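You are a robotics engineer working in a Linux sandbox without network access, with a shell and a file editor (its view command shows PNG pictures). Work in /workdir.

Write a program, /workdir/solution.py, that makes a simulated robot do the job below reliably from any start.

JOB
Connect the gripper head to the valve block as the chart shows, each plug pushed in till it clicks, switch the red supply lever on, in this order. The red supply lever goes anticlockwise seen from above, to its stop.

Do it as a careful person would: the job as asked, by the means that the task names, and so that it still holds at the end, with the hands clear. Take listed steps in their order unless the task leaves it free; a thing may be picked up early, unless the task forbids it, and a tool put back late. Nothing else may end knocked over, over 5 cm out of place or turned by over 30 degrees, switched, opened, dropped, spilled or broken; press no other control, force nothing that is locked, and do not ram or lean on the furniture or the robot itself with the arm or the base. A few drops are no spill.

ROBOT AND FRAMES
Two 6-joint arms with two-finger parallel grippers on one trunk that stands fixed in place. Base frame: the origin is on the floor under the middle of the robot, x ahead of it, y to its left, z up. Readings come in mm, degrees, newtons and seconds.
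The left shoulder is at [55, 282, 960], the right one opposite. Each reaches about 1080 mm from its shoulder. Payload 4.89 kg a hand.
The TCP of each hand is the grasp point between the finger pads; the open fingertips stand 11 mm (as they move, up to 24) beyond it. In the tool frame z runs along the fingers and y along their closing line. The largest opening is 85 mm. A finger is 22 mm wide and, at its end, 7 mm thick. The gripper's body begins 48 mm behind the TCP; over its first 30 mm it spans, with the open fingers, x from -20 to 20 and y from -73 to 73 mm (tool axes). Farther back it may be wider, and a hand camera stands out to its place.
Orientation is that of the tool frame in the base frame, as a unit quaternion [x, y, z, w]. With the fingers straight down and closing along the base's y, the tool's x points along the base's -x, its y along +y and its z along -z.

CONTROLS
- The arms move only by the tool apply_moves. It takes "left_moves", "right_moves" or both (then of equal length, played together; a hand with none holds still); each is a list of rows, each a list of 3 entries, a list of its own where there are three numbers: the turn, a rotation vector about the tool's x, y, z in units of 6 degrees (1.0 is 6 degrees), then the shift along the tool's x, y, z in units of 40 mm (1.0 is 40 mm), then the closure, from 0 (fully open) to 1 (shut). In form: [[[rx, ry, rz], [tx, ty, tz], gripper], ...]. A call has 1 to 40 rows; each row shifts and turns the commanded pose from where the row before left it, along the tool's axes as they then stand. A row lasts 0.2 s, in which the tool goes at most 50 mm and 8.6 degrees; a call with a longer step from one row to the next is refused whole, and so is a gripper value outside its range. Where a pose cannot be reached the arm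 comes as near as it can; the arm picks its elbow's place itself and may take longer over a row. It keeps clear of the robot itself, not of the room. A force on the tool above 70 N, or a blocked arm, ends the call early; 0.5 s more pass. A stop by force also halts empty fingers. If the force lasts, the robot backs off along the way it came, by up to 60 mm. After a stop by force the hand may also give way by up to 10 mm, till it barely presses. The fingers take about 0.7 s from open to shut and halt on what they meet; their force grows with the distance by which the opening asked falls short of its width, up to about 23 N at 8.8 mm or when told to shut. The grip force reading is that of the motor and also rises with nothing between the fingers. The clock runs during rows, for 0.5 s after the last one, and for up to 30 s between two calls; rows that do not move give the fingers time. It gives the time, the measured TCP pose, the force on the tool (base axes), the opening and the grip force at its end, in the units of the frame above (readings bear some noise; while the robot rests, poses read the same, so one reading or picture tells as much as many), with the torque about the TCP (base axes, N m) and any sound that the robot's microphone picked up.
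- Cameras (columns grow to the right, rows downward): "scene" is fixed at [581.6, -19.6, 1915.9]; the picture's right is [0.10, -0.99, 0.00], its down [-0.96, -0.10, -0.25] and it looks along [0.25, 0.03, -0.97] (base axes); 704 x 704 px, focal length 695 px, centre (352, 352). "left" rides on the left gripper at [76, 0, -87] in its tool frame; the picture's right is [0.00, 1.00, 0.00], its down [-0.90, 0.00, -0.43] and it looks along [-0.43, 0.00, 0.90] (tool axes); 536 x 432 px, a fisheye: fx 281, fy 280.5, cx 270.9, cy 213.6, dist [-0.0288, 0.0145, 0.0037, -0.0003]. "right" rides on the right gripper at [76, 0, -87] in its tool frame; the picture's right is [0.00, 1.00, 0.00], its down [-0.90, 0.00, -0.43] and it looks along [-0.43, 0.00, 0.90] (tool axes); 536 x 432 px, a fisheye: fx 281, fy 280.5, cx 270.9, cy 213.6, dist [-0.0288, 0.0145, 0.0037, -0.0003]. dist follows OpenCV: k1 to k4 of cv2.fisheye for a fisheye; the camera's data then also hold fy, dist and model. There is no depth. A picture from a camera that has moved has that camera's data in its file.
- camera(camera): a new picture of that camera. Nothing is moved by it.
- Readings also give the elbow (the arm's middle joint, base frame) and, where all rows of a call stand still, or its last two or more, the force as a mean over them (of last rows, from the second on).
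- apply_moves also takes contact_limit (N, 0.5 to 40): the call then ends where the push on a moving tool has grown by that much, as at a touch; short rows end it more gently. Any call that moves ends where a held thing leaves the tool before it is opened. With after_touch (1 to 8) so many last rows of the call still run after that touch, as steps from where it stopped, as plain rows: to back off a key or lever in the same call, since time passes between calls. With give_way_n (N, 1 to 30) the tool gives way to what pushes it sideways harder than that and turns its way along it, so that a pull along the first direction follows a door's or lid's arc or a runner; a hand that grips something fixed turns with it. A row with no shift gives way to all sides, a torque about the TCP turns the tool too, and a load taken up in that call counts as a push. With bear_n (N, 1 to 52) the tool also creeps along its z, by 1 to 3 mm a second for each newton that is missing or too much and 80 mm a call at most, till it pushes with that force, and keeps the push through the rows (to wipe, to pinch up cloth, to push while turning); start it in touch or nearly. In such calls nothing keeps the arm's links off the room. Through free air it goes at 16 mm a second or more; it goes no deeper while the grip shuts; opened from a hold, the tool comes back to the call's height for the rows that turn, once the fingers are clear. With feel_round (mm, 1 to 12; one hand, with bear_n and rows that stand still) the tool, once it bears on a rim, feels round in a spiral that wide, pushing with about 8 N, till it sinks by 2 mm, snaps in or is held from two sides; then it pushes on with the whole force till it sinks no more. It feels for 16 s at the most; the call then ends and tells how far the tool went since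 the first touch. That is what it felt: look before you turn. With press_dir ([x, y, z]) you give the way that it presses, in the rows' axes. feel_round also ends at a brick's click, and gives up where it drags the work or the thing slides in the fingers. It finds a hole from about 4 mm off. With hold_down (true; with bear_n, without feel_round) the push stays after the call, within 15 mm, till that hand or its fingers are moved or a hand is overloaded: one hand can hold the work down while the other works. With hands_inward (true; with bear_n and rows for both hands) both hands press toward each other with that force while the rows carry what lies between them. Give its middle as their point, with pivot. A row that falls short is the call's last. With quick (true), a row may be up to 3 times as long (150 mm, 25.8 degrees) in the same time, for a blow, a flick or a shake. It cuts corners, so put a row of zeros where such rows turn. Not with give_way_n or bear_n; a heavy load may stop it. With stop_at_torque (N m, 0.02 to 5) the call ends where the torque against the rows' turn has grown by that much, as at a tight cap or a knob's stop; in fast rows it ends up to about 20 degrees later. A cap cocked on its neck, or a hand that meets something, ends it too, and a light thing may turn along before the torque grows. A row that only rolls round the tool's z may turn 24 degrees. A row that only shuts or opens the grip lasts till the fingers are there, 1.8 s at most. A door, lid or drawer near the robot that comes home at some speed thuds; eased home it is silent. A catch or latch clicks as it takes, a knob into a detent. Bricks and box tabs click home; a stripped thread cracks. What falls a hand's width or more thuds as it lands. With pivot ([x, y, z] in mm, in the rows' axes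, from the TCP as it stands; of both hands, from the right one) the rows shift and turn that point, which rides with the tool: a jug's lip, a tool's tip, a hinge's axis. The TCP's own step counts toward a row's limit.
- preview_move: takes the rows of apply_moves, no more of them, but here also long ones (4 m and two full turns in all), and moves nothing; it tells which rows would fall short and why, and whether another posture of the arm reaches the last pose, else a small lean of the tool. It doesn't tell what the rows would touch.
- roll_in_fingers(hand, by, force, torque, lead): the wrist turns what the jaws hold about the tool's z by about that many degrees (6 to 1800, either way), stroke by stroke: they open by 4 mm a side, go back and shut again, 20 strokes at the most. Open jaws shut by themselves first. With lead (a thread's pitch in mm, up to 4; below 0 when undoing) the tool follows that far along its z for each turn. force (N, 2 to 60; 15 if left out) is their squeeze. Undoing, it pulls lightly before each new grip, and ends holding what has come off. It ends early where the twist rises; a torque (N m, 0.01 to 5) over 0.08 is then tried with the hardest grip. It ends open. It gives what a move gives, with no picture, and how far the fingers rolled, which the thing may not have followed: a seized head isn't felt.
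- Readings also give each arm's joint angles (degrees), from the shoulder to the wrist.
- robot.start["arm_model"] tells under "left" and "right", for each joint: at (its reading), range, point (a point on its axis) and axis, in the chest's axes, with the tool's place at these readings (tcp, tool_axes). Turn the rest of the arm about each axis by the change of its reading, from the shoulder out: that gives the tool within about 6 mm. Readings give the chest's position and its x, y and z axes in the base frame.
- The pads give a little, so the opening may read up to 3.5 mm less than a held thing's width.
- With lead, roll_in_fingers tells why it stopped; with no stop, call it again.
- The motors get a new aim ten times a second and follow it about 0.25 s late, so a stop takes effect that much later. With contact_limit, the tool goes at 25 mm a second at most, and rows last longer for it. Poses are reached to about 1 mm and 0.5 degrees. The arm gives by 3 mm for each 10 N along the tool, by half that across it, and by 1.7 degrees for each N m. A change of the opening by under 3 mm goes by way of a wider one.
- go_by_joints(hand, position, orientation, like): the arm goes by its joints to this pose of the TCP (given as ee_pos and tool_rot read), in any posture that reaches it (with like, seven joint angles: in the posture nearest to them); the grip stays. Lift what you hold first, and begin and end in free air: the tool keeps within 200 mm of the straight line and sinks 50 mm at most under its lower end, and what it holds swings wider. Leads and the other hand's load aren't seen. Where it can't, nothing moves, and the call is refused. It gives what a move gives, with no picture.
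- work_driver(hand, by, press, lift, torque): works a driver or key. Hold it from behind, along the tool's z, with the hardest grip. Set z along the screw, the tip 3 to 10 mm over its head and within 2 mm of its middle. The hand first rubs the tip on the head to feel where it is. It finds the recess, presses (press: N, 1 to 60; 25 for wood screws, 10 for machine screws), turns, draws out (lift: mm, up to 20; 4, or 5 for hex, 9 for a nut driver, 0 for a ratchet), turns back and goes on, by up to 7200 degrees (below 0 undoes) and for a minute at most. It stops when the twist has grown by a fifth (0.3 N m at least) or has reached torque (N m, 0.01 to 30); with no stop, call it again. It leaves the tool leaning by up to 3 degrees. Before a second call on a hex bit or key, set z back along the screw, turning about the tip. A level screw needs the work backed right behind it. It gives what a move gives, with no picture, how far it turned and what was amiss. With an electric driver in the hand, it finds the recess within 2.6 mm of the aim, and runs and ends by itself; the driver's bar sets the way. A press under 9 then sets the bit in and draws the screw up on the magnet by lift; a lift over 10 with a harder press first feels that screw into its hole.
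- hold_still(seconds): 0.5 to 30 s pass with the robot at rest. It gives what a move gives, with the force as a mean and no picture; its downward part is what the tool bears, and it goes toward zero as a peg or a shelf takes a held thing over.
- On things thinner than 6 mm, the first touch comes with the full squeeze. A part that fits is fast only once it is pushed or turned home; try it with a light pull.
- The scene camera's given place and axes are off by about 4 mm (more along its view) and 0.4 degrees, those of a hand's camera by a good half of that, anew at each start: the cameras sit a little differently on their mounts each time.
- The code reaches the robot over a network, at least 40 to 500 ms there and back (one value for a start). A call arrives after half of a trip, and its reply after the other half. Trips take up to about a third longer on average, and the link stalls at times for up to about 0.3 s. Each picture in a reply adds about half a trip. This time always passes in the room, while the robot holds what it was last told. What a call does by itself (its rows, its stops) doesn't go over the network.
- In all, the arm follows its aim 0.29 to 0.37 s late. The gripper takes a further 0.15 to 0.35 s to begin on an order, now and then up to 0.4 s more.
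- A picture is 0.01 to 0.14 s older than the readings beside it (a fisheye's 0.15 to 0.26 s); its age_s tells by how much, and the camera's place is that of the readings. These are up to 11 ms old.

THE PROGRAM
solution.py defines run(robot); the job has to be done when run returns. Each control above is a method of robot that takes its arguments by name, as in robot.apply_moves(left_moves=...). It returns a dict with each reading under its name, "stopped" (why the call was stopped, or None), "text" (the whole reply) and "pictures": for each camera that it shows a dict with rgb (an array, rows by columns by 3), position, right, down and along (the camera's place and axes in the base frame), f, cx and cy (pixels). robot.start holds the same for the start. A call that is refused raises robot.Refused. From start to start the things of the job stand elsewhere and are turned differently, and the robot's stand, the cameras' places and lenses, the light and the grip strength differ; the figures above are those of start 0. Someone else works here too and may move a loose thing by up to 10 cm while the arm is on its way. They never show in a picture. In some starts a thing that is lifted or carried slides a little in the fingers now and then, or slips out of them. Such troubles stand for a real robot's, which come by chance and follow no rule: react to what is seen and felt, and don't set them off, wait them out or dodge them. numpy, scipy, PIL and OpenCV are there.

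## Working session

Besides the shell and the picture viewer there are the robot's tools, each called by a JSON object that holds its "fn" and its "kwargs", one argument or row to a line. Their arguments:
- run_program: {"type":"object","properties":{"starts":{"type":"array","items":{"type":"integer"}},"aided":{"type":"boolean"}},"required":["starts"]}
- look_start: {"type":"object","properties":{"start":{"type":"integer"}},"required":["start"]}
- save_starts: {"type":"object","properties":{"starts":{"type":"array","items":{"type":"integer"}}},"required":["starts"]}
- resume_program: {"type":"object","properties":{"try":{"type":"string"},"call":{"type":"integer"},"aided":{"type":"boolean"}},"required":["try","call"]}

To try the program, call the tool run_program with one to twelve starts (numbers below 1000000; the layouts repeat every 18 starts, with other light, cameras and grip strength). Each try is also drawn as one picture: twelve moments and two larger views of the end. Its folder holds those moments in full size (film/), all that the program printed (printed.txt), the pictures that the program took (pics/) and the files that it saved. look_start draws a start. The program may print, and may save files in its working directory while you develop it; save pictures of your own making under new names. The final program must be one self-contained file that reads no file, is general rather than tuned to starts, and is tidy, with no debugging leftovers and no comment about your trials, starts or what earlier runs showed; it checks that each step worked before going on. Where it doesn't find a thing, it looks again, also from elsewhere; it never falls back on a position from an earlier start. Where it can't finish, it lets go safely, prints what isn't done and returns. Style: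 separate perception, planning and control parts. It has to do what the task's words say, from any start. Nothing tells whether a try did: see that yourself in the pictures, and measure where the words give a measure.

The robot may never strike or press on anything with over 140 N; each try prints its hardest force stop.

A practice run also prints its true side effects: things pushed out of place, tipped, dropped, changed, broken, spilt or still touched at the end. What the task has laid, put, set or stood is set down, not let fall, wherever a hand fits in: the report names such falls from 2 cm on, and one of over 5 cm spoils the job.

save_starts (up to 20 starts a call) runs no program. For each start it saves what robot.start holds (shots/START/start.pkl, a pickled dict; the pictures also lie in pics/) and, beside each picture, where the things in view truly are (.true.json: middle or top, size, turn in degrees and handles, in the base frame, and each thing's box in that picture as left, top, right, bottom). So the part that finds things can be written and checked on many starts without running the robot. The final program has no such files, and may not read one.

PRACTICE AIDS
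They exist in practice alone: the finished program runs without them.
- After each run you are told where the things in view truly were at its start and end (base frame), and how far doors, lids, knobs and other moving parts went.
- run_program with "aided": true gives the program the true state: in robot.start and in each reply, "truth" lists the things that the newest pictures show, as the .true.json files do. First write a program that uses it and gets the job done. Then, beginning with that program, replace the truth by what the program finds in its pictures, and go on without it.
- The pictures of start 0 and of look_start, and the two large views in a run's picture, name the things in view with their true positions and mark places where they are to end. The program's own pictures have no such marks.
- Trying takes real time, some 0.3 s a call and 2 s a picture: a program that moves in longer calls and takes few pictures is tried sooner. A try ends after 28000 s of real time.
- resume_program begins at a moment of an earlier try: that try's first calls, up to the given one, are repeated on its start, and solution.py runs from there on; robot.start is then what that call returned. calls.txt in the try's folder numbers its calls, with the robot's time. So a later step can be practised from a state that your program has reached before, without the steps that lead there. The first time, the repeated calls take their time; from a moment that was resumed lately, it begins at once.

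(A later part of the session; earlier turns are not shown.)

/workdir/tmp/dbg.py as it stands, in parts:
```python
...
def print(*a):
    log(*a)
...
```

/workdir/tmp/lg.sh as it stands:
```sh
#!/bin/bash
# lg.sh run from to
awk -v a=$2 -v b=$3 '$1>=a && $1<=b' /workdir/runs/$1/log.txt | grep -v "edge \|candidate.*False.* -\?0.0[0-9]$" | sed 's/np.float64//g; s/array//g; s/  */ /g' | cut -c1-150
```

View /workdir/tmp/z.png

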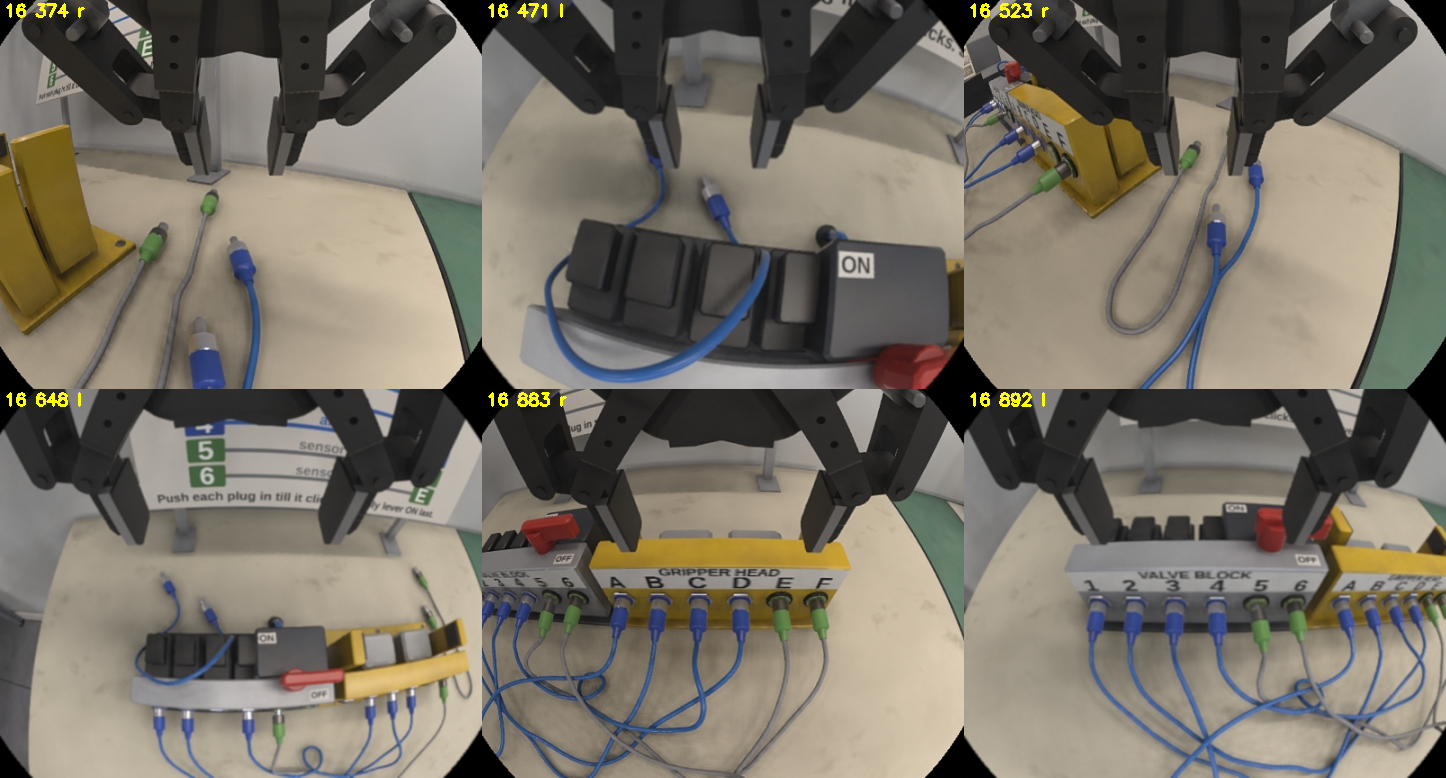

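```bash
cd /workdir && tmp/lg.sh 009_start16 645 700 | cut -c1-110; grep -h lowered runs/00[89]*/log.txt | sed 's/.*lowered \[//; s/\].*//' | python3 -c "
import sys,numpy as np
D=np.array([l.split() for l in sys.stdin],float); print(len(D),D.mean(0).round(1),D.std(0).round(1)); print(np.sort(D[:,2])[-12:])"; awk '$2>466 && $2<476' runs/009_start16/calls.txt;  awk '$2>647 && $2<657' runs/009_start16/calls.txt
```

```text
 648 DRAG left [-53.1 92.2 7. ] yaw 7 tilt 20 cost 1.5 to [-141. 365.]
 654 lowered [-0.7 -3.1 6.5] [-0.6 0.7 1.4] None
 654 Trouble: the fingers met something above the table
 681 LEAD 3 right [133.7 144.7 7. ] yaw 29 tilt 0 twist -24 cost 10.9 Q [-105. 330. 7.] plugs 4
 686 hover (([-0.1, -1. , 0. ]), 6, (0.01)) ((11.7), -24.0)
 690 lowered [-0. -1. -1.2] [-0.3 -0.3 -0.5] None
 692 shut 14.3 [-0.4 -1.3 0.6]
108 [0.2 0.  0.4] [1.1 1.1 1.3]
[1.5 1.7 1.8 1.8 1.9 2.4 2.5 3.  3.1 4.  6.3 6.5]
238 466.6 s apply_moves
239 466.7 s camera
240 470.7 s apply_moves
241 470.8 s camera
242 472.8 s apply_moves
243 474.3 s apply_moves
244 475.2 s apply_moves
331 647.9 s apply_moves
332 647.9 s camera
333 651.7 s apply_moves
334 653.0 s apply_moves
335 654.5 s apply_moves
336 655.8 s apply_moves
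```

```bash
cd /workdir && wc -l src/*.py && cat src/10_geometry.py src/50_job.py
```

```text
  223 src/10_geometry.py
   94 src/20_perception.py
   59 src/21_ports.py
  214 src/22_leads.py
   99 src/23_trace.py
  191 src/30_planning.py
  383 src/40_control.py
  325 src/50_job.py
 1588 total
"""Hook a gripper head up to a valve block as the chart shows, then switch the supply on.

Lengths are in mm, angles in degrees, forces in N.  The "bench" frame has its origin on the
table top between the two blocks, in the plane of the port mouths; x points into the ports,
y to the left and z up.
"""
import copy
import itertools
from dataclasses import dataclass

import cv2
import numpy as np
from scipy import ndimage
from scipy.optimize import least_squares, linear_sum_assignment, minimize
from scipy.spatial.transform import Rotation

# ======================================================================================
# Shapes of the parts
# ======================================================================================

AIR, SENSOR = "air line", "sensor lead"
VALVE_PORTS, HEAD_PORTS = "123456", "ABCDEF"
PORT_Y = dict(zip(VALVE_PORTS + HEAD_PORTS, np.r_[195:24:-34, -25:-196:-34].astype(float)))
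PORT_KIND = dict(zip(VALVE_PORTS + HEAD_PORTS, ([AIR] * 4 + [SENSOR] * 2) * 2))
PORT_Z = 45.0
BAR_Z = 86.0
LEVER_PIVOT = np.array([30.0, 52.0, 108.0])

# Boxes in the bench frame, as (low corner, high corner).
BLOCK_BOXES = [((-4, -219, 0), (104, 219, 5)), ((2, -213, 0), (34, 213, 87)),
               ((34, -205, 0), (90, 208, 94)), ((85, 40, 0), (112, 75, 70)),
               ((18, 5, 86), (42, 70, 117))]
CHART_BOXES = [((212, -228, 115), (300, 228, 400)), ((228, 170, 0), (280, 215, 120)),
               ((228, -215, 0), (280, -170, 120))]
FIXED_BOXES = BLOCK_BOXES + CHART_BOXES
WALL_BOX = ((340, -1500, -500), (500, 1500, 1500))
TABLE_LOW, TABLE_HIGH = np.array([-216.0, -447.0]), np.array([336.0, 440.0])
CHART_FOOT, CHART_LEAN = np.array([215.0, 0.0, 120.0]), 14.0

# Along a plug's axis, from its middle: strain relief, coloured body, collar, pin.
PLUG_TAIL, BODY_REAR, BODY_FRONT, COLLAR_FRONT, PLUG_TIP = -24.0, -14.0, 2.0, 11.0, 24.0
PLUG_RADIUS, RELIEF_RADIUS = 7.0, 3.2
PIN_RADIUS = {AIR: 2.9, SENSOR: 4.0}
SEATED_DEPTH = 12.0
LEAD_LENGTH = 410.0

FINGER_REACH, FINGER_HALF_WIDTH, FINGER_THICKNESS, FULL_OPENING = 24.0, 11.0, 7.0, 85.0
CAMERA_IN_TOOL = np.array([76.0, 0.0, -87.0])
CAMERA_AXES_IN_TOOL = np.array([[0.0, -0.903, -0.43], [1.0, 0.0, 0.0], [0.0, -0.43, 0.903]])
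UP = np.array([0.0, 0.0, 1.0])


# ======================================================================================
# Geometry
# ======================================================================================

def wrap(angle):
    return (angle + 180.0) % 360.0 - 180.0


def heading(yaw):
    return np.array([np.cos(np.radians(yaw)), np.sin(np.radians(yaw)), 0.0])


def bearing(vector):
    return np.degrees(np.arctan2(vector[1], vector[0]))


def turned(yaw):
    return np.column_stack([heading(yaw), heading(yaw + 90.0), UP])


def tool_axes(yaw, tilt):
    """Fingers down, swung forward by tilt; the camera looks along yaw."""
    c, s = np.cos(np.radians(tilt)), np.sin(np.radians(tilt))
    return turned(yaw) @ np.array([[-c, 0.0, s], [0.0, 1.0, 0.0], [-s, 0.0, -c]])


def grid(*axes):
    return np.stack(np.meshgrid(*axes, indexing="ij"), axis=-1).astype(float)


def box_distance(points, boxes):
    gaps = [np.maximum(np.maximum(np.subtract(low, points), points - np.array(high)), 0.0)
            for low, high in boxes]
    return np.min([np.linalg.norm(gap, axis=-1) for gap in gaps], axis=0)


def hidden_by(boxes, eye, points):
    """Whether the line from the eye to each point passes through one of the boxes."""
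    hidden = np.zeros(points.shape[:-1], bool)
    inverse = 1.0 / (points - eye + 1e-9)
    for low, high in boxes:
        a, b = (np.array(low) - eye) * inverse, (np.array(high) - eye) * inverse
        enter, leave = np.minimum(a, b).max(axis=-1), np.maximum(a, b).min(axis=-1)
        hidden |= (enter < leave) & (enter < 1.0) & (leave > 0.0)
    return hidden


def edge_distance(points):
    """How far bench points lie inside the table's edge."""
    return np.minimum(points[..., :2] - TABLE_LOW, TABLE_HIGH - points[..., :2]).min(axis=-1)


def seated_tail(name):
    return np.array([PLUG_TAIL - SEATED_DEPTH, PORT_Y[name], PORT_Z])


def seated_boxes(names):
    return [(seated_tail(n) - [0, 9, 9], (0, PORT_Y[n] + 9, PORT_Z + 9)) for n in names]


@dataclass
class Bench:
    origin: np.ndarray
    yaw: float

    def world(self, points):
        return np.asarray(points, float) @ turned(self.yaw).T + self.origin

    def local(self, points):
        return (np.asarray(points, float) - self.origin) @ turned(self.yaw)

    def port(self, name):
        return self.world([0.0, PORT_Y[name], PORT_Z])

    @property
    def table_z(self):
        return self.origin[2]


class View:
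    """A picture with its camera model."""

    def __init__(self, picture):
        self.rgb = np.asarray(picture["rgb"])
        self.position = np.array(picture["position"], float)
        left, _, right = np.linalg.svd(np.array([picture[k] for k in ("right", "down", "along")], float).T)
        self.axes = left @ right
        self.focal = np.array([picture["f"], picture.get("fy", picture["f"])], float)
        self.centre = np.array([picture["cx"], picture["cy"]], float)
        self.fisheye = picture.get("model") == "fisheye"
        self.dist = np.array(picture.get("dist", np.zeros(4)), float)[:4]

    def remounted(self, error):
        """The same view, with the camera shifted and turned in its own axes."""
        view = copy.copy(self)
        view.position = self.position + self.axes @ error[:3]
        view.axes = self.axes @ Rotation.from_rotvec(error[3:], degrees=True).as_matrix()
        return view

    def _stretch(self, angle):
        return np.polyval(np.r_[self.dist[::-1], 1.0], angle * angle)

    def project(self, points):
        q = (np.asarray(points, float) - self.position) @ self.axes
        if self.fisheye:
            radius = np.hypot(q[..., 0], q[..., 1]) + 1e-9
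            angle = np.minimum(np.arctan2(radius, q[..., 2]), 1.5)
            scale = angle * self._stretch(angle) / radius
        else:
            scale = 1.0 / np.maximum(q[..., 2], 1e-3)
        return self.centre + self.focal * q[..., :2] * scale[..., None]

    def rays(self, pixels):
        xy = (np.asarray(pixels, float) - self.centre) / self.focal
        radius = np.linalg.norm(xy, axis=-1) + 1e-9
        angle = radius if self.fisheye else np.arctan(radius)
        for _ in range(6 if self.fisheye else 0):
            angle = radius / self._stretch(angle)
        local = np.concatenate([xy * (np.sin(angle) / radius)[..., None], np.cos(angle)[..., None]], axis=-1)
        return local @ self.axes.T

    def at_height(self, pixels, z):
        rays = self.rays(pixels)
        return self.position + rays * ((z - self.position[2]) / np.minimum(rays[..., 2], -1e-3))[..., None]

    def sample(self, image, points):
        """Values of an image of this view at a 2-D array of points in the room; 0 outside."""
        pixels = self.project(points).astype(np.float32)
        return cv2.remap(image, pixels[..., 0], pixels[..., 1], cv2.INTER_LINEAR)


class Kinematics:
    """Reach of one arm, from the joint axes that the robot reports."""

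    def __init__(self, start, side):
        model = start["arm_model"][side]
        points, axes = np.array(model["point"], float), np.array(model["axis"], float)
        chest = np.array(start["chest position"], float)
        tool_z = np.array(model["tool_axes"][2], float)
        wrist = points[5] + axes[5] * ((points[6] - points[5]) @ axes[5])
        in_plane = lambda a, b: np.linalg.norm(np.cross(points[a] - points[b], axes[1]))
        self.base = chest + points[0]
        self.offset = (wrist - points[0]) @ axes[1]
        self.upper_arm, self.forearm = in_plane(3, 1), in_plane(4, 3)
        self.wrist_link = np.linalg.norm(wrist - points[5])
        self.tool_length = (np.array(model["tcp"]) - wrist) @ tool_z

    def posture(self, position, yaw, tilt):
        """Length in hand before the elbow is straight, and the last joint's turn from its middle."""
        axes = tool_axes(yaw, tilt)
        wrist = position - self.tool_length * axes[:, 2] - self.base
        plane = bearing(wrist) - np.degrees(np.arcsin(np.clip(self.offset / np.hypot(*wrist[:2]), -1, 1)))
        link = np.cross(axes[:, 2], heading(plane + 90.0))
        link /= np.linalg.norm(link)
        spare = self.upper_arm + self.forearm - np.linalg.norm(wrist - self.wrist_link * link - self.offset * heading(plane + 90.0))
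        roll = np.degrees(np.arctan2(-link @ axes[:, 1], -link @ axes[:, 0]))
        return spare, (yaw - plane) + wrap(roll - (yaw - plane))

    def reaches(self, position, yaw, tilt, margin=8.0):
        spare, roll = self.posture(position, yaw, tilt)
        return spare > margin and abs(roll) < 170.0

    def nearest(self, position, yaw, tilt, margin=4.0):
        """The position, drawn in towards the shoulder as far as its reach needs."""
        position = np.array(position, float)
        for _ in range(8):
            spare = self.posture(position, yaw, tilt)[0]
            if spare >= margin:
                break
            position -= (margin + 0.5 - spare) * heading(bearing(position - self.base))
        return position


# ======================================================================================
# The job
# ======================================================================================

class Job:
    MAX_TROUBLES, MAX_STEPS = 30, 90
    PORT_VIEWS = [((-100, 110, 140), 0, 32), ((-70, 130, 110), -28, 15), ((-75, 40, 110), 25, 30), ((-45, 80, 85), 0, 10)]
    CHART_VIEWS = [((20, 0, 350), 0, 62), ((-30, 0, 370), 0, 60), ((20, 60, 330), -12, 68)]
    FLANK, FRONT, REAR, CORNER = (0, 290, 290), (-60, 90, 270), (130, 200, 260), (-110, 280, 300)

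    def __init__(self, robot):
        self.robot = robot
        self.hands = Hands(robot)
        self.table = Table()
        self.bench = self.planner = self.pairs = None
        self.seated = set()
        self.loose_end = (np.zeros(3), 0)
        self.other_end = np.zeros(3)
        self.drags = 0
        self.lever_on = False

    # ---- looking ----

    def mirrored(self, side, spot):
        return np.array(spot, float) * [1.0, SIDES[side], 1.0]

    def take_in(self, view, middle=None, half=330.0, step=1.5):
        middle = self.bench.local(view.position) + 60.0 * heading(self.hands.arm.yaw - self.bench.yaw) if middle is None else middle
        top = TopView(view, self.bench, middle, half, step, self.hands.arm.width, FIXED_BOXES + seated_boxes(self.seated))
        return top, self.table.update(top)

    def survey(self, side, spots):
        for spot in spots:
            self.take_in(self.hands.view_from(side, self.mirrored(side, spot)))

    def sides(self):
        """Both sides, the one at work first."""
        return sorted(SIDES, key=lambda side: self.hands.arms[side] is not self.hands.arm)

    def find_fixture(self):
        hands = self.hands
        views = [View(picture) for picture in self.robot.start["pictures"].values()]
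        for side in ("right", "left"):
            hands.use(side)
        bench = find_bench(views)
        for side, yaw in itertools.product(SIDES, (0.0, 40.0, -40.0)):
            if not bench:
                hands.use(side)
                hands.arm.go([(self.mirrored(side, (520, 120, 1200)), yaw, 15.0)], settle=1)
                views = views[-1:] + [hands.arm.look(), View(self.robot.camera(camera="scene")["pictures"]["scene"])]
                bench = find_bench(views[::-1])
        if not bench:
            raise Trouble("the valve block and the gripper head aren't in sight")
        hands.bench = bench

    def measure_fixture(self):
        """Fixes the fixture's place and the cameras' mounts from close views of the ports."""
        hands, overviews, close_ups = self.hands, [], []
        for arm in hands.arms.values():
            arm.mount = np.zeros(6)
        for side in self.sides():
            overviews += [(side, hands.view_from(side, self.mirrored(side, spot))) for spot in (self.FLANK, self.FRONT)]
            hands.bench = find_bench([view for _, view in overviews], hands.bench) or hands.bench
            log("bench", hands.bench)  #DBG
            close_ups += [(side, hands.view_from(side, self.mirrored(side, spot), SIDES[side] * yaw, tilt, direct=True))
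                          for spot, yaw, tilt in self.PORT_VIEWS]
        fit = calibrate(hands.bench, close_ups)
        if not fit:
            raise Trouble("the ports can't be made out")
        self.bench = hands.bench = fit[0]
        for side, arm in hands.arms.items():
            arm.mount = fit[1][side]
        for side, view in overviews:
            view = view.remounted(fit[1][side])
            self.table.update(TopView(view, self.bench, self.bench.local(view.position) + [60.0, 0.0, 0.0], 330.0, 1.5))
        self.planner = Planner(self.bench, self.table, {side: arm.kinematics for side, arm in hands.arms.items()})

    def study_chart(self):
        for side, (spot, yaw, tilt) in itertools.product(self.sides(), self.CHART_VIEWS):
            self.pairs = read_chart(self.hands.view_from(side, spot, yaw, tilt), self.bench)
            if self.pairs:
                print("The chart says:", ", ".join("-".join(pair) for pair in self.pairs))
                return
        raise Trouble("the chart can't be read")

    def find_loose_end(self, port):
        """The free plug of the lead that is seated in a port, and the last view of it."""
        expected, since = self.loose_end
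        kind, tail = PORT_KIND[port], seated_tail(port)
        over = lambda point: (np.clip(point[0], -130.0, 0.0) + 40.0, point[1], 270.0)
        looks = [(self.sides()[0], over((2 * expected + tail) / 3))]
        looks += [(side, self.mirrored(side, spot)) for side in sorted(SIDES, key=lambda s: -SIDES[s] * expected[1])
                  for spot in ((-130, 100, 300), self.CORNER, self.REAR)]
        candidates = []
        for count, (side, spot) in enumerate(looks):
            top, found = self.take_in(self.hands.view_from(side, spot))
            found = [plug for plug in found if plug.kind == kind]
            for plug in (plug for plug in found if np.linalg.norm(plug.centre - tail) < LEAD_LENGTH + 10.0):
                ends = [(top.apparent(tail), 0.0)] + [(other.along(PLUG_TAIL), other.yaw) for other in found if other is not plug]
                links = trace(top, plug, ends)[1] > 0.75
                score = ((plug.since > since) + np.exp(-np.sum((plug.centre - expected) ** 2) / 110.0 ** 2)
                         + 1.2 * links[0] - 1.2 * links[1:].any())
                log("   candidate", plug.centre, "%.0f" % plug.yaw, plug.since > since, links, "%.2f" % score)  #DBG
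                candidates.append((score, plug))
            score, plug = max(candidates, key=lambda candidate: candidate[0], default=(0.0, None))
            if score > (1.4 if count < 2 else 1.0 if count < len(looks) - 1 else 0.5):
                return plug
        return None

    def find_lead(self, pairs):
        """Looks round the table till a lead for one of the pairs is easy to take; gives the best plan or None."""
        kinds = {PORT_KIND[pair[0]] for pair in pairs}
        near, far = sorted(self.sides(), key=lambda side: not any(p.kind in kinds and SIDES[side] * p.centre[1] > 0 for p in self.table.plugs))
        for side, spots in ((near, ()), (near, (self.FRONT, self.FLANK)), (far, (self.FRONT, self.FLANK)),
                            (far, (self.REAR, self.CORNER)), (near, (self.REAR, self.CORNER))):
            self.survey(side, spots)
            plan = self.planner.next_lead(pairs, self.seated, self.sides()[0])
            if (plan and plan[0].cost < 4.0) or sum(plug.kind in kinds for plug in self.table.fresh()) >= 2 * len(pairs):
                break
        return plan

    # ---- working ----

    def pick(self, grasp):
        """Looks at the plug from just above it, and takes it."""
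        hands, planner, aimed = self.hands, self.planner, grasp.plug
        hands.use(grasp.side)
        hands.arm.aim_fingers(grasp.opening)
        hands.travel(planner.hover(grasp), grasp.yaw, grasp.tilt)
        view = hands.arm.look()
        found = self.take_in(view, aimed.centre, 110.0, 0.8)[1]
        if not any(plug.matches(aimed) for plug in found):
            found = TopView(view, self.bench, aimed.centre, 50.0, 0.8, hands.arm.width, boxes=()).plugs()
        plug = next((plug for plug in found if plug.matches(aimed)), None)
        exact = plug and planner.refit(grasp, plug, self.seated)
        log("   hover", plug and (plug.centre - aimed.centre, round(plug.yaw - aimed.yaw), round(plug.misfit, 2)), exact and (round(exact.cost, 1), exact.twist))  #DBG
        planner.setbacks.append(grasp)
        if not exact:
            raise Trouble("the plug doesn't lie as it seemed to")
        self.table.disturb()
        hands.take(exact)
        planner.setbacks.pop()
        self.table.plugs = [other for other in self.table.plugs if not other.matches(plug)]

    def awkward(self, grasp):
        return not grasp or grasp.cost > 8.0 + 4.0 * self.drags

    def pull_cable(self, grasp, end):
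        hands = self.hands
        log("DRAG", grasp.side, grasp.plug.centre, "yaw %.0f tilt %.0f cost %.1f to" % (grasp.plug.yaw, grasp.tilt, grasp.cost), end)  #DBG
        self.drags += 1
        self.planner.setbacks.append(grasp)
        hands.use(grasp.side)
        hands.arm.aim_fingers(20.0)
        hands.travel(self.planner.hover(grasp), grasp.yaw, grasp.tilt)
        self.table.disturb()
        hands.drag_cable(grasp, end)

    def look_over(self, spot):
        side = "left" if spot[1] > 0 else "right"
        return self.take_in(self.hands.view_from(side, (np.clip(spot[0], -150.0, 90.0) + 20.0, spot[1], 250.0)))[0]

    def draw_out(self, plug, goal, rival):
        """Pulls a plug by its cable to a goal, unless that is no easier than the rival grasp on the plug."""
        course = trace(self.look_over(plug.along(-70.0)), plug, length=220.0)[0]
        grasp = self.planner.cable_grasp(plug.kind, course, 30.0, self.seated)
        if grasp and not (rival and rival.cost < grasp.cost + 2.0):
            self.pull_cable(grasp, self.planner.drag_end(grasp.plug.centre, plug, goal))
            return True
        if not rival:
            self.planner.setbacks.clear()
            raise Trouble("neither the plug nor its cable can be reached")
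        return False

    def haul_in(self, port, goal):
        """Pulls the lead that hangs from a port to a goal, by a place towards its unseen end."""
        top = self.look_over((seated_tail(port) + 2.0 * self.loose_end[0]) / 3.0)
        start = Plug(PORT_KIND[port], top.apparent(seated_tail(port)) - [PLUG_TAIL, 0.0, 0.0], 0.0)
        course = trace(top, start, length=LEAD_LENGTH - 90.0)[0]
        grasp = self.planner.cable_grasp(start.kind, course, LEAD_LENGTH - 130.0, self.seated)
        if not grasp:
            raise Trouble(f"the free end of the lead in port {port} isn't in sight")
        self.pull_cable(grasp, goal[:2])

    def begin_lead(self, pairs):
        """Takes a loose lead and seats one of its plugs."""
        grasp, port, spot = self.find_lead(pairs) or (None, None, None)
        if self.awkward(grasp):
            wanted = [plug for plug in self.table.fresh() if any(plug.kind == PORT_KIND[pair[0]] for pair in pairs)]
            if not wanted:
                raise Trouble("no loose lead is in sight")
            plug = grasp.plug if grasp else min(wanted, key=lambda plug: plug.centre[0] + 60.0 * self.planner.failures_at(plug.along(-50.0), 60.0))
            if self.draw_out(plug, np.array([-30.0, np.copysign(320.0, plug.centre[1]), PLUG_RADIUS]), grasp):
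                return
        log("LEAD", port, grasp.side, grasp.plug.centre, "yaw %.0f tilt %.0f twist %.0f cost %.1f" % (grasp.plug.yaw, grasp.tilt, grasp.twist, grasp.cost), "Q", spot, "plugs", len(self.table.fresh()))  #DBG
        self.other_end = grasp.plug.along(-150.0)
        self.pick(grasp)
        self.other_end, self.loose_end = spot, (spot, self.table.clock)
        self.hands.hang_and_lay(self.planner.hang_pose(grasp.side, spot, grasp.tilt), port)
        self.plug_into(port)

    def finish_lead(self, first, second):
        """Seats the free plug of the lead that hangs from the first port."""
        hands = self.hands
        plug = self.find_loose_end(first)
        grasp = plug and self.planner.second_grasp(plug, second, self.seated, hands.arm.side)
        if self.awkward(grasp):
            goal = self.planner.open_spots(seated_tail(first), 120.0, 200.0)[0][0]
            if not plug:
                return self.haul_in(first, goal)
            if self.draw_out(plug, goal, grasp):
                self.loose_end = (goal, self.table.clock)
                return
        log("END ", second, grasp.side, grasp.plug.centre, "yaw %.0f tilt %.0f twist %.0f cost %.1f" % (grasp.plug.yaw, grasp.tilt, grasp.twist, grasp.cost))  #DBG
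        self.other_end, self.loose_end = np.array([-60.0, PORT_Y[first], PLUG_RADIUS]), (plug.centre, self.loose_end[1])
        self.pick(grasp)
        self.loose_end = (np.array([-70.0, PORT_Y[second], PLUG_RADIUS]), self.table.clock)
        if self.planner.can_insert(grasp.side, second, grasp.tilt):
            self.plug_into(second)
        else:
            self.put_aside()

    def plug_into(self, port):
        self.hands.insert(port)
        self.seated.add(port)
        self.drags = 0
        print(f"Port {port}: clicked in.")

    def put_aside(self):
        """Lays the held plug down before the blocks, its cable drawn along them to its other end."""
        spot, yaw = self.planner.resting_place(self.hands.arm.side, self.hands.held.tilt, self.other_end)
        self.hands.set_down(spot, yaw)
        self.loose_end = (spot, self.table.clock)

    def recover(self):
        """Empties the hand and takes it away from the work."""
        hands = self.hands
        try:
            if hands.held and hands.arm.holding:
                self.put_aside()
        except Trouble as trouble:
            print("Trouble:", trouble)
        if hands.arm and hands.bench:
            hands.let_go()

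    def check_ports(self):
        """Looks whether every plug that clicked still sits fully in its port, and pushes any that stands out."""
        hands = self.hands
        for side in self.sides():
            names = VALVE_PORTS if side == "left" else HEAD_PORTS
            view = hands.view_from(side, self.mirrored(side, (-20, 110, 150)), 0.0, 10.0)
            top = TopView(view, self.bench, self.mirrored(side, (-20, 110, 0)), 130.0, 0.8, z=PORT_Z)
            plugs = {name: top.fit_plug(PORT_KIND[name], seated_tail(name) + [16.0, 0.0, 0.0], [0.0]) for name in names}
            log("   ports", *["%s %.1f %.1f %.0f %.2f;" % (n, *(p.centre - [-SEATED_DEPTH, PORT_Y[n], 0])[:2], p.yaw, p.misfit) for n, p in plugs.items()])  #DBG
            for name, plug in plugs.items():
                if plug.misfit > 0.2:
                    view = hands.view_from(side, (-75.0, PORT_Y[name], 110.0), 0.0, 20.0)
                    if find_holes(view, Colours(view), self.bench, 2.5, [name]):
                        self.seated.discard(name)
                        self.loose_end = (np.array([-70.0, PORT_Y[name], PLUG_RADIUS]), self.table.clock)
                        raise Trouble(f"port {name} is empty")
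                elif plug.centre[0] < -SEATED_DEPTH - 3.0:
                    hands.arm.aim_fingers(24.0)
                    hands.travel(self.bench.world(seated_tail(name) + [-20.0, 0.0, 60.0]), self.bench.yaw, 10.0)
                    hands.shove(name)
                    hands.let_go()

    def switch_on(self):
        hands = self.hands
        side, tilt = next((side, tilt) for tilt in (0.0, 10.0, 20.0, 30.0) for side in self.sides()
                          if all(hands.arms[side].kinematics.reaches(spot + 30.0 * UP, self.bench.yaw, tilt)
                                 for spot in self.planner.lever_stroke(-90.0, tilt)))
        over = LEVER_PIVOT + [30.0, 0.0, 110.0]
        angle = lever_angle(hands.view_from(side, over, 0.0, tilt), self.bench)
        log("lever at", angle)  #DBG
        if angle is None:
            raise Trouble("the lever isn't in sight")
        if angle < -3.0:
            hands.push_lever(self.planner.lever_stroke(angle, tilt), tilt)
            angle = lever_angle(hands.view_from(side, over, 0.0, tilt), self.bench)
        log("lever at", angle)  #DBG
        if angle is None or angle < -3.0:
            raise Trouble("the lever hasn't reached its stop")
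        self.lever_on = True

    def step(self):
        if not self.hands.bench:
            self.find_fixture()
        elif not self.planner:
            self.measure_fixture()
        elif not self.pairs:
            self.study_chart()
        else:
            half = [(a, b) for pair in self.pairs for a, b in (pair, pair[::-1]) if a in self.seated and b not in self.seated]
            untouched = [pair for pair in self.pairs if self.seated.isdisjoint(pair)]
            if half:
                self.finish_lead(*half[0])
            elif untouched:
                self.begin_lead(untouched)
            else:
                self.check_ports()
                self.switch_on()

    def run(self):
        troubles = 0
        for _ in range(self.MAX_STEPS):
            if self.lever_on or troubles >= self.MAX_TROUBLES:
                break
            try:
                self.step()
            except Trouble as trouble:
                print("Trouble:", trouble)
                troubles += 1
                self.recover()
        self.hands.rest()
        if self.lever_on:
            print("Done: all leads are connected and the supply is on.")
        else:
            print("Not done: ports", " ".join(sorted(set(PORT_Y) - self.seated)) or "(none)", "are empty and the supply is off.")


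def run(robot):
    Job(robot).run()
```

```bash
cd /workdir && cat src/40_control.py
```

```text
# ======================================================================================
# Control
# ======================================================================================

class Trouble(Exception):
    """A step did not go as planned."""


class Arm:
    """One arm.  Its aim is kept as a position with the yaw and tilt of tool_axes()."""

    ROW_SECONDS = 0.2
    ROW_TURN = 8.0
    ROWS_PER_CALL = 40
    SWING_ROWS = 6

    def __init__(self, robot, side):
        self.robot, self.side = robot, side
        self.kinematics = Kinematics(robot.start, side)
        self.mount = np.zeros(6)
        self.heard = ""
        self.yaw = 0.0
        self._read(robot.start)
        self._adopt_reading()
        self.closure = 0.0

    def _read(self, reply):
        self.position = np.array(reply[f"{self.side}_ee_pos"], float)
        self.axes = Rotation.from_quat(reply[f"{self.side}_tool_rot"]).as_matrix()
        self.force = np.array(reply[f"{self.side}_contact_force"], float)
        self.width = float(reply[f"{self.side}_grip_width"])
        self.stopped = reply["stopped"]
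        self.heard += " ".join(line for line in reply["text"].splitlines() if line.startswith("heard"))
        CLOCK[0] = reply["time_s"]  #DBG
        if self.stopped: log("   STOP", str(self.stopped)[:110])  #DBG

    def _adopt_reading(self):
        self.aim, self.aim_axes = self.position.copy(), self.axes.copy()
        self.yaw += wrap(bearing(np.cross(self.axes[:, 1], UP)) - self.yaw)
        self.tilt = np.degrees(np.arcsin(self.axes[:, 2] @ heading(self.yaw)))

    def _send(self, rows, **options):
        self._read(self.robot.apply_moves(**{f"{self.side}_moves": rows}, **options))

    def _poses(self, waypoints, speed, steady):
        """One pose a row.  Averaging them over one swing keeps a hanging lead steady."""
        poses = [np.r_[self.aim, self.yaw, self.tilt]]
        for goal in map(np.hstack, waypoints):
            count = max(np.linalg.norm(goal[:3] - poses[-1][:3]) / (speed * self.ROW_SECONDS),
                        np.linalg.norm(goal[3:] - poses[-1][3:]) / (self.ROW_TURN - 1.0), 1.0)
            poses += list(np.linspace(poses[-1], goal, int(np.ceil(count)) + 1)[1:])
        if steady:
            padded = np.array(poses[:1] * (self.SWING_ROWS - 1) + poses + poses[-1:] * (self.SWING_ROWS - 1))
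            poses = [padded[k:k + self.SWING_ROWS].mean(axis=0) for k in range(len(padded) - self.SWING_ROWS + 1)]
        return [np.r_[self.kinematics.nearest(pose[:3], *pose[3:], 2.0), pose[3:]] for pose in poses[1:]]

    def follow(self, waypoints, speed=220.0, settle=0, steady=False, **options):
        """Goes through (position, yaw, tilt) waypoints; False where the move ended early."""
        poses = self._poses(waypoints, speed, steady)
        poses += poses[-1:] * settle
        for first in range(0, len(poses), self.ROWS_PER_CALL):
            rows, passed = [], []
            position, axes = self.aim, self.aim_axes
            for pose in poses[first:first + self.ROWS_PER_CALL]:
                turn = Rotation.from_matrix(axes.T @ tool_axes(*pose[3:])).as_rotvec(degrees=True)
                turn *= min(1.0, self.ROW_TURN / (np.linalg.norm(turn) + 1e-9))
                step = pose[:3] - position
                step *= min(1.0, 49.0 / (np.linalg.norm(step) + 1e-9))
                rows.append([(turn / 6.0).round(6).tolist(), (axes.T @ step / 40.0).round(6).tolist(), self.closure])
                position, axes = position + step, axes @ Rotation.from_rotvec(turn, degrees=True).as_matrix()
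                passed.append(np.r_[position, pose[3:]])
            self._send(rows, **options)
            if self.stopped or np.linalg.norm(self.position - position) > 15.0:
                if not self.stopped: log("   ended early:", self.position, position)  #DBG
                self.yaw = min(passed, key=lambda pose: np.linalg.norm(pose[:3] - self.position)
                               + abs(wrap(pose[3] - bearing(np.cross(self.axes[:, 1], UP)))))[3]
                self._adopt_reading()
                return False
            self.aim, self.aim_axes, (self.yaw, self.tilt) = position, axes, passed[-1][3:]
        return True

    def go(self, waypoints, **options):
        if not self.follow(waypoints, **options):
            raise Trouble(f"the {self.side} arm's move ended early: {self.stopped or 'out of reach'}")

    def shift(self, step, **options):
        return self.follow([(self.aim + step, self.yaw, self.tilt)], **options)

    def trim(self, goal, tolerance, yaw):
        """Takes out what the measured position misses of the goal, beyond a tolerance (along yaw, across, up)."""
        for _ in range(3):
            miss = (goal - self.position) @ turned(yaw)
            if np.all(np.abs(miss) < tolerance):
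                break
            self.shift(turned(yaw) @ (miss * (np.abs(miss) > 0.5 * np.asarray(tolerance))), settle=1)

    def aim_fingers(self, width):
        """Sets the opening that the fingers take during the next move."""
        self.closure = float(np.clip(1.0 - width / FULL_OPENING, 0.0, 1.0))

    def open_to(self, width):
        self.aim_fingers(width)
        self._send([[[0.0, 0.0, 0.0], [0.0, 0.0, 0.0], self.closure]])

    @property
    def holding(self):
        return self.closure == 1.0 and self.width > 6.0

    def look(self):
        view = View(self.robot.camera(camera=self.side)["pictures"][self.side]).remounted(self.mount)
        view.tool = (self.position, self.axes)  #DBG
        VIEWS.append((CLOCK[0], self.side, self.width, view))  #DBG
        return view


@dataclass
class Held:
    """A plug in the fingers: its middle in the tool frame, and the hand's tilt at which it is level."""
    kind: str
    middle: np.ndarray
    tilt: float

    @property
    def axes(self):
        return tool_axes(0.0, self.tilt).T

    @property
    def tip(self):
        return self.middle + PLUG_TIP * self.axes[:, 0]


class Hands:
    """Both arms, of which one works at a time, and what they can do with plugs."""

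    REST = np.array([330.0, 430.0, 1150.0])
    GAUGE_SPOTS = ((-130.0, 0.0), (-150.0, 25.0), (-150.0, -25.0), (-175.0, 0.0))
    PROBES = ((0, 0), (0, -2.4), (0, 2.4), (2.2, 0), (-2.2, 0), (2.2, -2.4), (-2.2, -2.4), (2.2, 2.4), (-2.2, 2.4), (0, -4.8), (0, 4.8))

    def __init__(self, robot):
        self.arms = {side: Arm(robot, side) for side in SIDES}
        self.arm = None
        self.bench = None
        self.held = None

    def travel(self, position, yaw, tilt, **options):
        """Goes to a pose by way of a height that clears the blocks."""
        arm, safe = self.arm, self.bench.table_z + SAFE_HEIGHT
        way = [(position, yaw, tilt)]
        if position[2] < safe:
            way.insert(0, (np.r_[position[:2], safe], yaw, tilt))
        if arm.aim[2] < safe:
            way.insert(0, (np.r_[arm.aim[:2], safe], arm.yaw, arm.tilt))
        arm.go(way, settle=1, **options)

    def rest(self):
        if self.arm:
            spot = self.REST * [1.0, SIDES[self.arm.side], 1.0]
            if self.bench:
                self.travel(spot, 0.0, 0.0)
            else:
                self.arm.go([(spot, 0.0, 0.0)])
            self.arm = None

    def use(self, side):
        if self.arm is not self.arms[side]:
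            self.rest()
            self.arm = self.arms[side]

    def view_from(self, side, spot, yaw=0.0, tilt=0.0, direct=False):
        """A picture with the open hand at a place in the bench frame, or as near as it gets."""
        self.use(side)
        yaw += self.bench.yaw
        position = self.arm.kinematics.nearest(self.bench.world(spot), yaw, tilt, 8.0)
        self.arm.aim_fingers(FULL_OPENING)
        if direct:
            self.arm.go([(position, yaw, tilt)], settle=1)
        else:
            self.travel(position, yaw, tilt)
        return self.arm.look()

    def let_go(self):
        """Opens the fingers a little and draws them up and away."""
        self.held = None
        self.arm.open_to(max(self.arm.width, 14.0) + 10.0 if self.arm.width < 30.0 else self.arm.width)
        if self.arm.aim[2] < self.bench.table_z + SAFE_HEIGHT:
            self.arm.shift(75.0 * UP, speed=120.0)

    def lower_onto(self, grasp):
        arm = self.arm
        arm.go([(grasp.position + 25.0 * UP, grasp.yaw, grasp.tilt), (grasp.position + 16.0 * UP, grasp.yaw, grasp.tilt)], speed=120.0)
        arm.follow([(grasp.position, grasp.yaw, grasp.tilt)], speed=20.0, contact_limit=8.0)
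        log("   lowered", self.bench.local(arm.position) - self.bench.local(grasp.position), arm.force, arm.stopped)  #DBG
        if arm.position[2] > grasp.position[2] + 4.5:
            raise Trouble("the fingers met something above the table")
        if not arm.stopped:
            arm.trim(grasp.position, [2.0, 2.5, 0.8], grasp.yaw)

    def take(self, grasp):
        """From above a plug, picks it up and lifts it clear of the table."""
        arm = self.arm
        arm.aim_fingers(grasp.opening)
        self.lower_onto(grasp)
        arm.open_to(0.0)
        log("   shut", arm.width, arm.force)  #DBG
        if not 11.5 < arm.width < 15.5:
            raise Trouble(f"the fingers shut to {arm.width:.0f} mm, which is not a plug's width")
        offset = self.bench.world(grasp.plug.centre) - arm.position
        offset -= (offset @ arm.axes[:, 1]) * arm.axes[:, 1]
        self.held = Held(grasp.plug.kind, arm.axes.T @ offset, grasp.tilt)
        arm.go([(arm.aim + 45.0 * UP, arm.yaw, arm.tilt)], speed=80.0)
        self.check_grip()

    def check_grip(self):
        if not self.arm.holding:
            raise Trouble("the plug has slipped out of the fingers")

    def see_held(self, with_pin):
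        self.check_grip()
        arm, held = self.arm, self.held
        return seat_in_hand(arm.look(), held.kind, arm.position + arm.axes @ held.middle, arm.axes @ held.axes, with_pin)

    def gauge(self, name):
        """Measures how the plug sits in the fingers, against the bare table before a port."""
        arm, held, seats = self.arm, self.held, []
        for ahead, left in self.GAUGE_SPOTS:
            spot = self.place_for(held.middle, [ahead, PORT_Y[name] + left, 60.0], 0.0)
            way = [(spot + 50.0 * UP, self.bench.yaw, 0.0)] * (not seats) + [(spot, self.bench.yaw, 0.0)]
            arm.go(way, speed=130.0, settle=1)
            seats.append(self.see_held(with_pin=True))
            log("   gauge", seats[-1] and (seats[-1].shift[:2], round(seats[-1].pitch, 1), round(seats[-1].doubt, 3)), arm.width)  #DBG
            if seats[-1] and seats[-1].doubt < 0.025:
                break
        seat = min(filter(None, seats), key=lambda seat: seat.doubt, default=None)
        if seat and seat.doubt > 0.06:
            seat = self.see_held(with_pin=False)
        if not seat:
            raise Trouble("the plug can't be made out in the fingers")
        held.middle = held.middle + held.axes @ seat.shift
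        held.tilt -= seat.pitch
        slide = (held.middle @ held.axes + grip_offset(held.tilt))[0]
        if not (-6.0 < slide < 9.0 and -14.0 < held.tilt < 52.0):
            raise Trouble("the plug has slid too far in the fingers")

    def hang_and_lay(self, hang_pose, towards):
        """Lifts the held lead free, and lays its far plug down with its tail towards a port."""
        arm, bench = self.arm, self.bench
        position, yaw, tilt = hang_pose
        origin = bench.local(arm.aim)
        side = bench.world([min(origin[0], 120.0), np.clip(origin[1], -330.0, 330.0), HANG_HEIGHT])
        high = arm.kinematics.nearest(side, yaw, 35.0, 10.0)
        lean = next(t for t in (tilt, tilt + 10.0, 35.0) if t >= 35.0 or arm.kinematics.reaches(high, yaw, t))
        arm.go([(np.r_[arm.aim[:2], bench.table_z + SAFE_HEIGHT], arm.yaw, arm.tilt), (high, yaw, lean)], speed=140.0, steady=True)
        arm.go([hang_pose, (position - (HANG_HEIGHT - LEAD_LENGTH - 50.0) * UP, yaw, tilt)], speed=140.0, steady=True, settle=15)
        start, end = bench.local(position), np.array([-55.0, PORT_Y[towards], 0.0])
        way, length = heading(bearing(end - start)), np.linalg.norm((end - start)[:2])
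        arm.go([(bench.world([*(start + way * along)[:2], height]), yaw, lean) for along, height, lean in
                ((0.0, LEAD_LENGTH + 30.0, tilt), (15.0, LEAD_LENGTH - 5.0, tilt), (70.0, LEAD_LENGTH - 45.0, tilt),
                 (0.65 * length, 280.0, tilt), (length, 140.0, self.held.tilt))], speed=110.0, steady=True)

    def place_for(self, point, spot, tilt):
        """Where the TCP is when a point of the tool frame is at a bench point and the hand faces the ports."""
        return self.bench.world(spot) - tool_axes(self.bench.yaw, tilt) @ point

    def depth(self):
        """How far the held plug's tip is past the ports' mouths."""
        return self.bench.local(self.arm.position + self.arm.axes @ self.held.tip)[0]

    def insert(self, name):
        """Carries the held plug to a port, pushes it in till it clicks, and lets go."""
        arm = self.arm
        for _ in range(3):
            self.gauge(name)
            if self.find_hole(name) and self.push_home(name):
                return
            arm.go([(arm.aim - (self.depth() + 25.0) * heading(self.bench.yaw), arm.yaw, arm.tilt)], speed=25.0)
        raise Trouble(f"the plug doesn't go into port {name}")

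    def find_hole(self, name):
        """Feels for the port with the plug's tip; True once the tip is in its mouth."""
        arm, bench, held = self.arm, self.bench, self.held
        forward = heading(bench.yaw)

        def at(depth, left, up, tilt):
            return self.place_for(held.tip, [depth, PORT_Y[name] + left, PORT_Z + up], tilt)

        tilts = np.clip(held.tilt, 0.0, 42.0) + np.arange(0.0, 13.0, 3.0)
        tilt = next((t for t in tilts if arm.kinematics.reaches(at(SEATED_DEPTH + 5.0, 0, 0, t), bench.yaw, t, 4.0)), tilts[-1])
        arm.go([(at(-45.0, 0, 14.0, tilt), bench.yaw, tilt), (at(-16.0, 0, 0, tilt), bench.yaw, tilt)], speed=110.0)
        face, drift = 0.0, np.zeros(3)
        for left, up in self.PROBES:
            goal = at(face - 5.0, left, up, tilt)
            arm.go([(goal + drift, bench.yaw, tilt)], speed=40.0, settle=1)
            arm.trim(goal, [1.5, 0.5, 0.5], bench.yaw)
            idle, drift = arm.force @ forward, arm.aim - goal
            arm.shift((face + 4.0 - self.depth()) * forward, speed=9.0, settle=2, contact_limit=8.0)
            log("   probe", left, up, "tip", bench.local(arm.position + arm.axes @ held.tip) - [0, PORT_Y[name], PORT_Z], arm.force @ turned(bench.yaw), "tilt %.0f" % tilt)  #DBG
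            self.check_grip()
            push = idle - arm.force @ forward
            if self.depth() > face + 1.5 and push < 7.0 and not arm.stopped:
                return True
            if self.depth() > 5.0:
                return True
            face = np.clip(self.depth(), -4.0, 2.0)
            arm.shift((face - 4.0 - self.depth()) * forward, speed=30.0)
        return False

    def push_home(self, name):
        """Pushes the plug in from the port's mouth; lets go of it and gives True once it has clicked."""
        arm, bench, held = self.arm, self.bench, self.held
        goal = self.place_for(held.middle, [SEATED_DEPTH + 4.5 - PLUG_TIP, PORT_Y[name], PORT_Z], arm.tilt)
        step = (goal - arm.position) @ turned(bench.yaw) * [1.0, 0.0, 0.7]
        arm.heard = ""
        arm.shift(turned(bench.yaw) @ step, speed=8.0, settle=2, contact_limit=24.0)
        log("   pushed depth %.1f" % self.depth(), arm.force @ turned(bench.yaw), arm.heard)  #DBG
        clicked = "snap" in arm.heard
        if not clicked:
            seat = self.see_held(with_pin=False)
            log("   seen", seat and seat.shift, self.depth())  #DBG
            if not seat or self.depth() + seat.shift[0] < 6.0:
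                return False
        arm.follow([(arm.position - 1.0 * heading(bench.yaw), arm.yaw, arm.tilt)], speed=30.0)
        if not clicked:
            self.held = None
            arm.open_to(24.0)
            self.shove(name)
        self.let_go()
        return True

    def shove(self, name):
        """Pushes a plug that sits in its port on its shoulder, with the fingers round its tail."""
        arm, bench = self.arm, self.bench
        c, s = np.cos(np.radians(arm.tilt)), np.sin(np.radians(arm.tilt))
        corner = np.array([FINGER_REACH * s + FINGER_HALF_WIDTH * c, 0.0, FINGER_HALF_WIDTH * s - FINGER_REACH * c])
        shoulder = np.array([BODY_REAR - SEATED_DEPTH, PORT_Y[name], PORT_Z - 4.0])
        start = bench.world(shoulder - corner - [12.0, 0.0, 0.0])
        arm.go([(start, bench.yaw, arm.tilt)], speed=40.0, settle=1)
        arm.trim(start, [2.0, 0.7, 0.7], bench.yaw)
        arm.open_to(8.0)
        arm.shift(20.0 * heading(bench.yaw), speed=8.0, settle=2, contact_limit=24.0)
        short = (shoulder - corner - bench.local(arm.position))[0]
        log("   shoved", short, arm.force @ turned(bench.yaw), arm.heard)  #DBG
        borne = arm.stopped or arm.force @ heading(bench.yaw) < -12.0
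        arm.shift(-6.0 * heading(bench.yaw), speed=30.0)
        if "snap" not in arm.heard and not (borne and abs(short) < 3.0):
            raise Trouble(f"the plug in port {name} didn't click")

    def set_down(self, spot, yaw):
        """Lays the held plug on the table at a bench point."""
        arm, tilt = self.arm, np.clip(self.held.tilt, 0.0, 40.0)
        position = self.bench.world(spot) - tool_axes(yaw, tilt) @ self.held.middle
        self.travel(position + 18.0 * UP, yaw, tilt, speed=120.0)
        arm.shift(-17.5 * UP, speed=15.0, contact_limit=5.0)
        self.let_go()

    def drag_cable(self, grasp, goal):
        """From above a cable, pinches it and draws it to a bench point."""
        arm, bench = self.arm, self.bench
        self.lower_onto(grasp)
        arm.shift(-4.0 * UP, speed=6.0, contact_limit=2.5)
        arm.open_to(0.0)
        log("   pinched", arm.width, arm.force)  #DBG
        if arm.width < 1.2:
            raise Trouble("the fingers missed the cable")
        end = bench.world([goal[0], goal[1], grasp.position[2] - bench.table_z])
        way = bench.local(np.linspace(arm.aim, end, 20))
        lift = (60.0 if box_distance(way, BLOCK_BOXES).min() > 70.0 else 170.0) * UP
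        arm.go([(spot, arm.yaw, arm.tilt) for spot in (arm.aim + lift, 0.3 * arm.aim + 0.7 * end + lift, end + 70.0 * UP, end + 12.0 * UP)], speed=90.0)
        self.let_go()

    def push_lever(self, stroke, tilt):
        """Pushes the handle round with the shut fingers, the last stretch slowly till its stop is felt."""
        arm, yaw = self.arm, self.bench.yaw
        arm.aim_fingers(0.0)
        self.travel(stroke[0] + 22.0 * UP, yaw, tilt)
        arm.go([(stroke[0], yaw, tilt)], speed=15.0, contact_limit=6.0)
        if arm.follow([(spot, yaw, tilt) for spot in stroke[1:-5]], speed=15.0, contact_limit=20.0):
            log("   lever", self.bench.local(arm.position), arm.force @ turned(yaw), arm.heard)  #DBG
            arm.follow([(spot, yaw, tilt) for spot in stroke[-5:]], speed=5.0, settle=2, contact_limit=12.0)
        log("   lever", self.bench.local(arm.position), arm.force @ turned(yaw), arm.heard)  #DBG
        back = arm.position - 5.0 * heading(yaw + 90.0)
        arm.go([(back, yaw, tilt), (back + 60.0 * UP, yaw, tilt)], speed=60.0)
```

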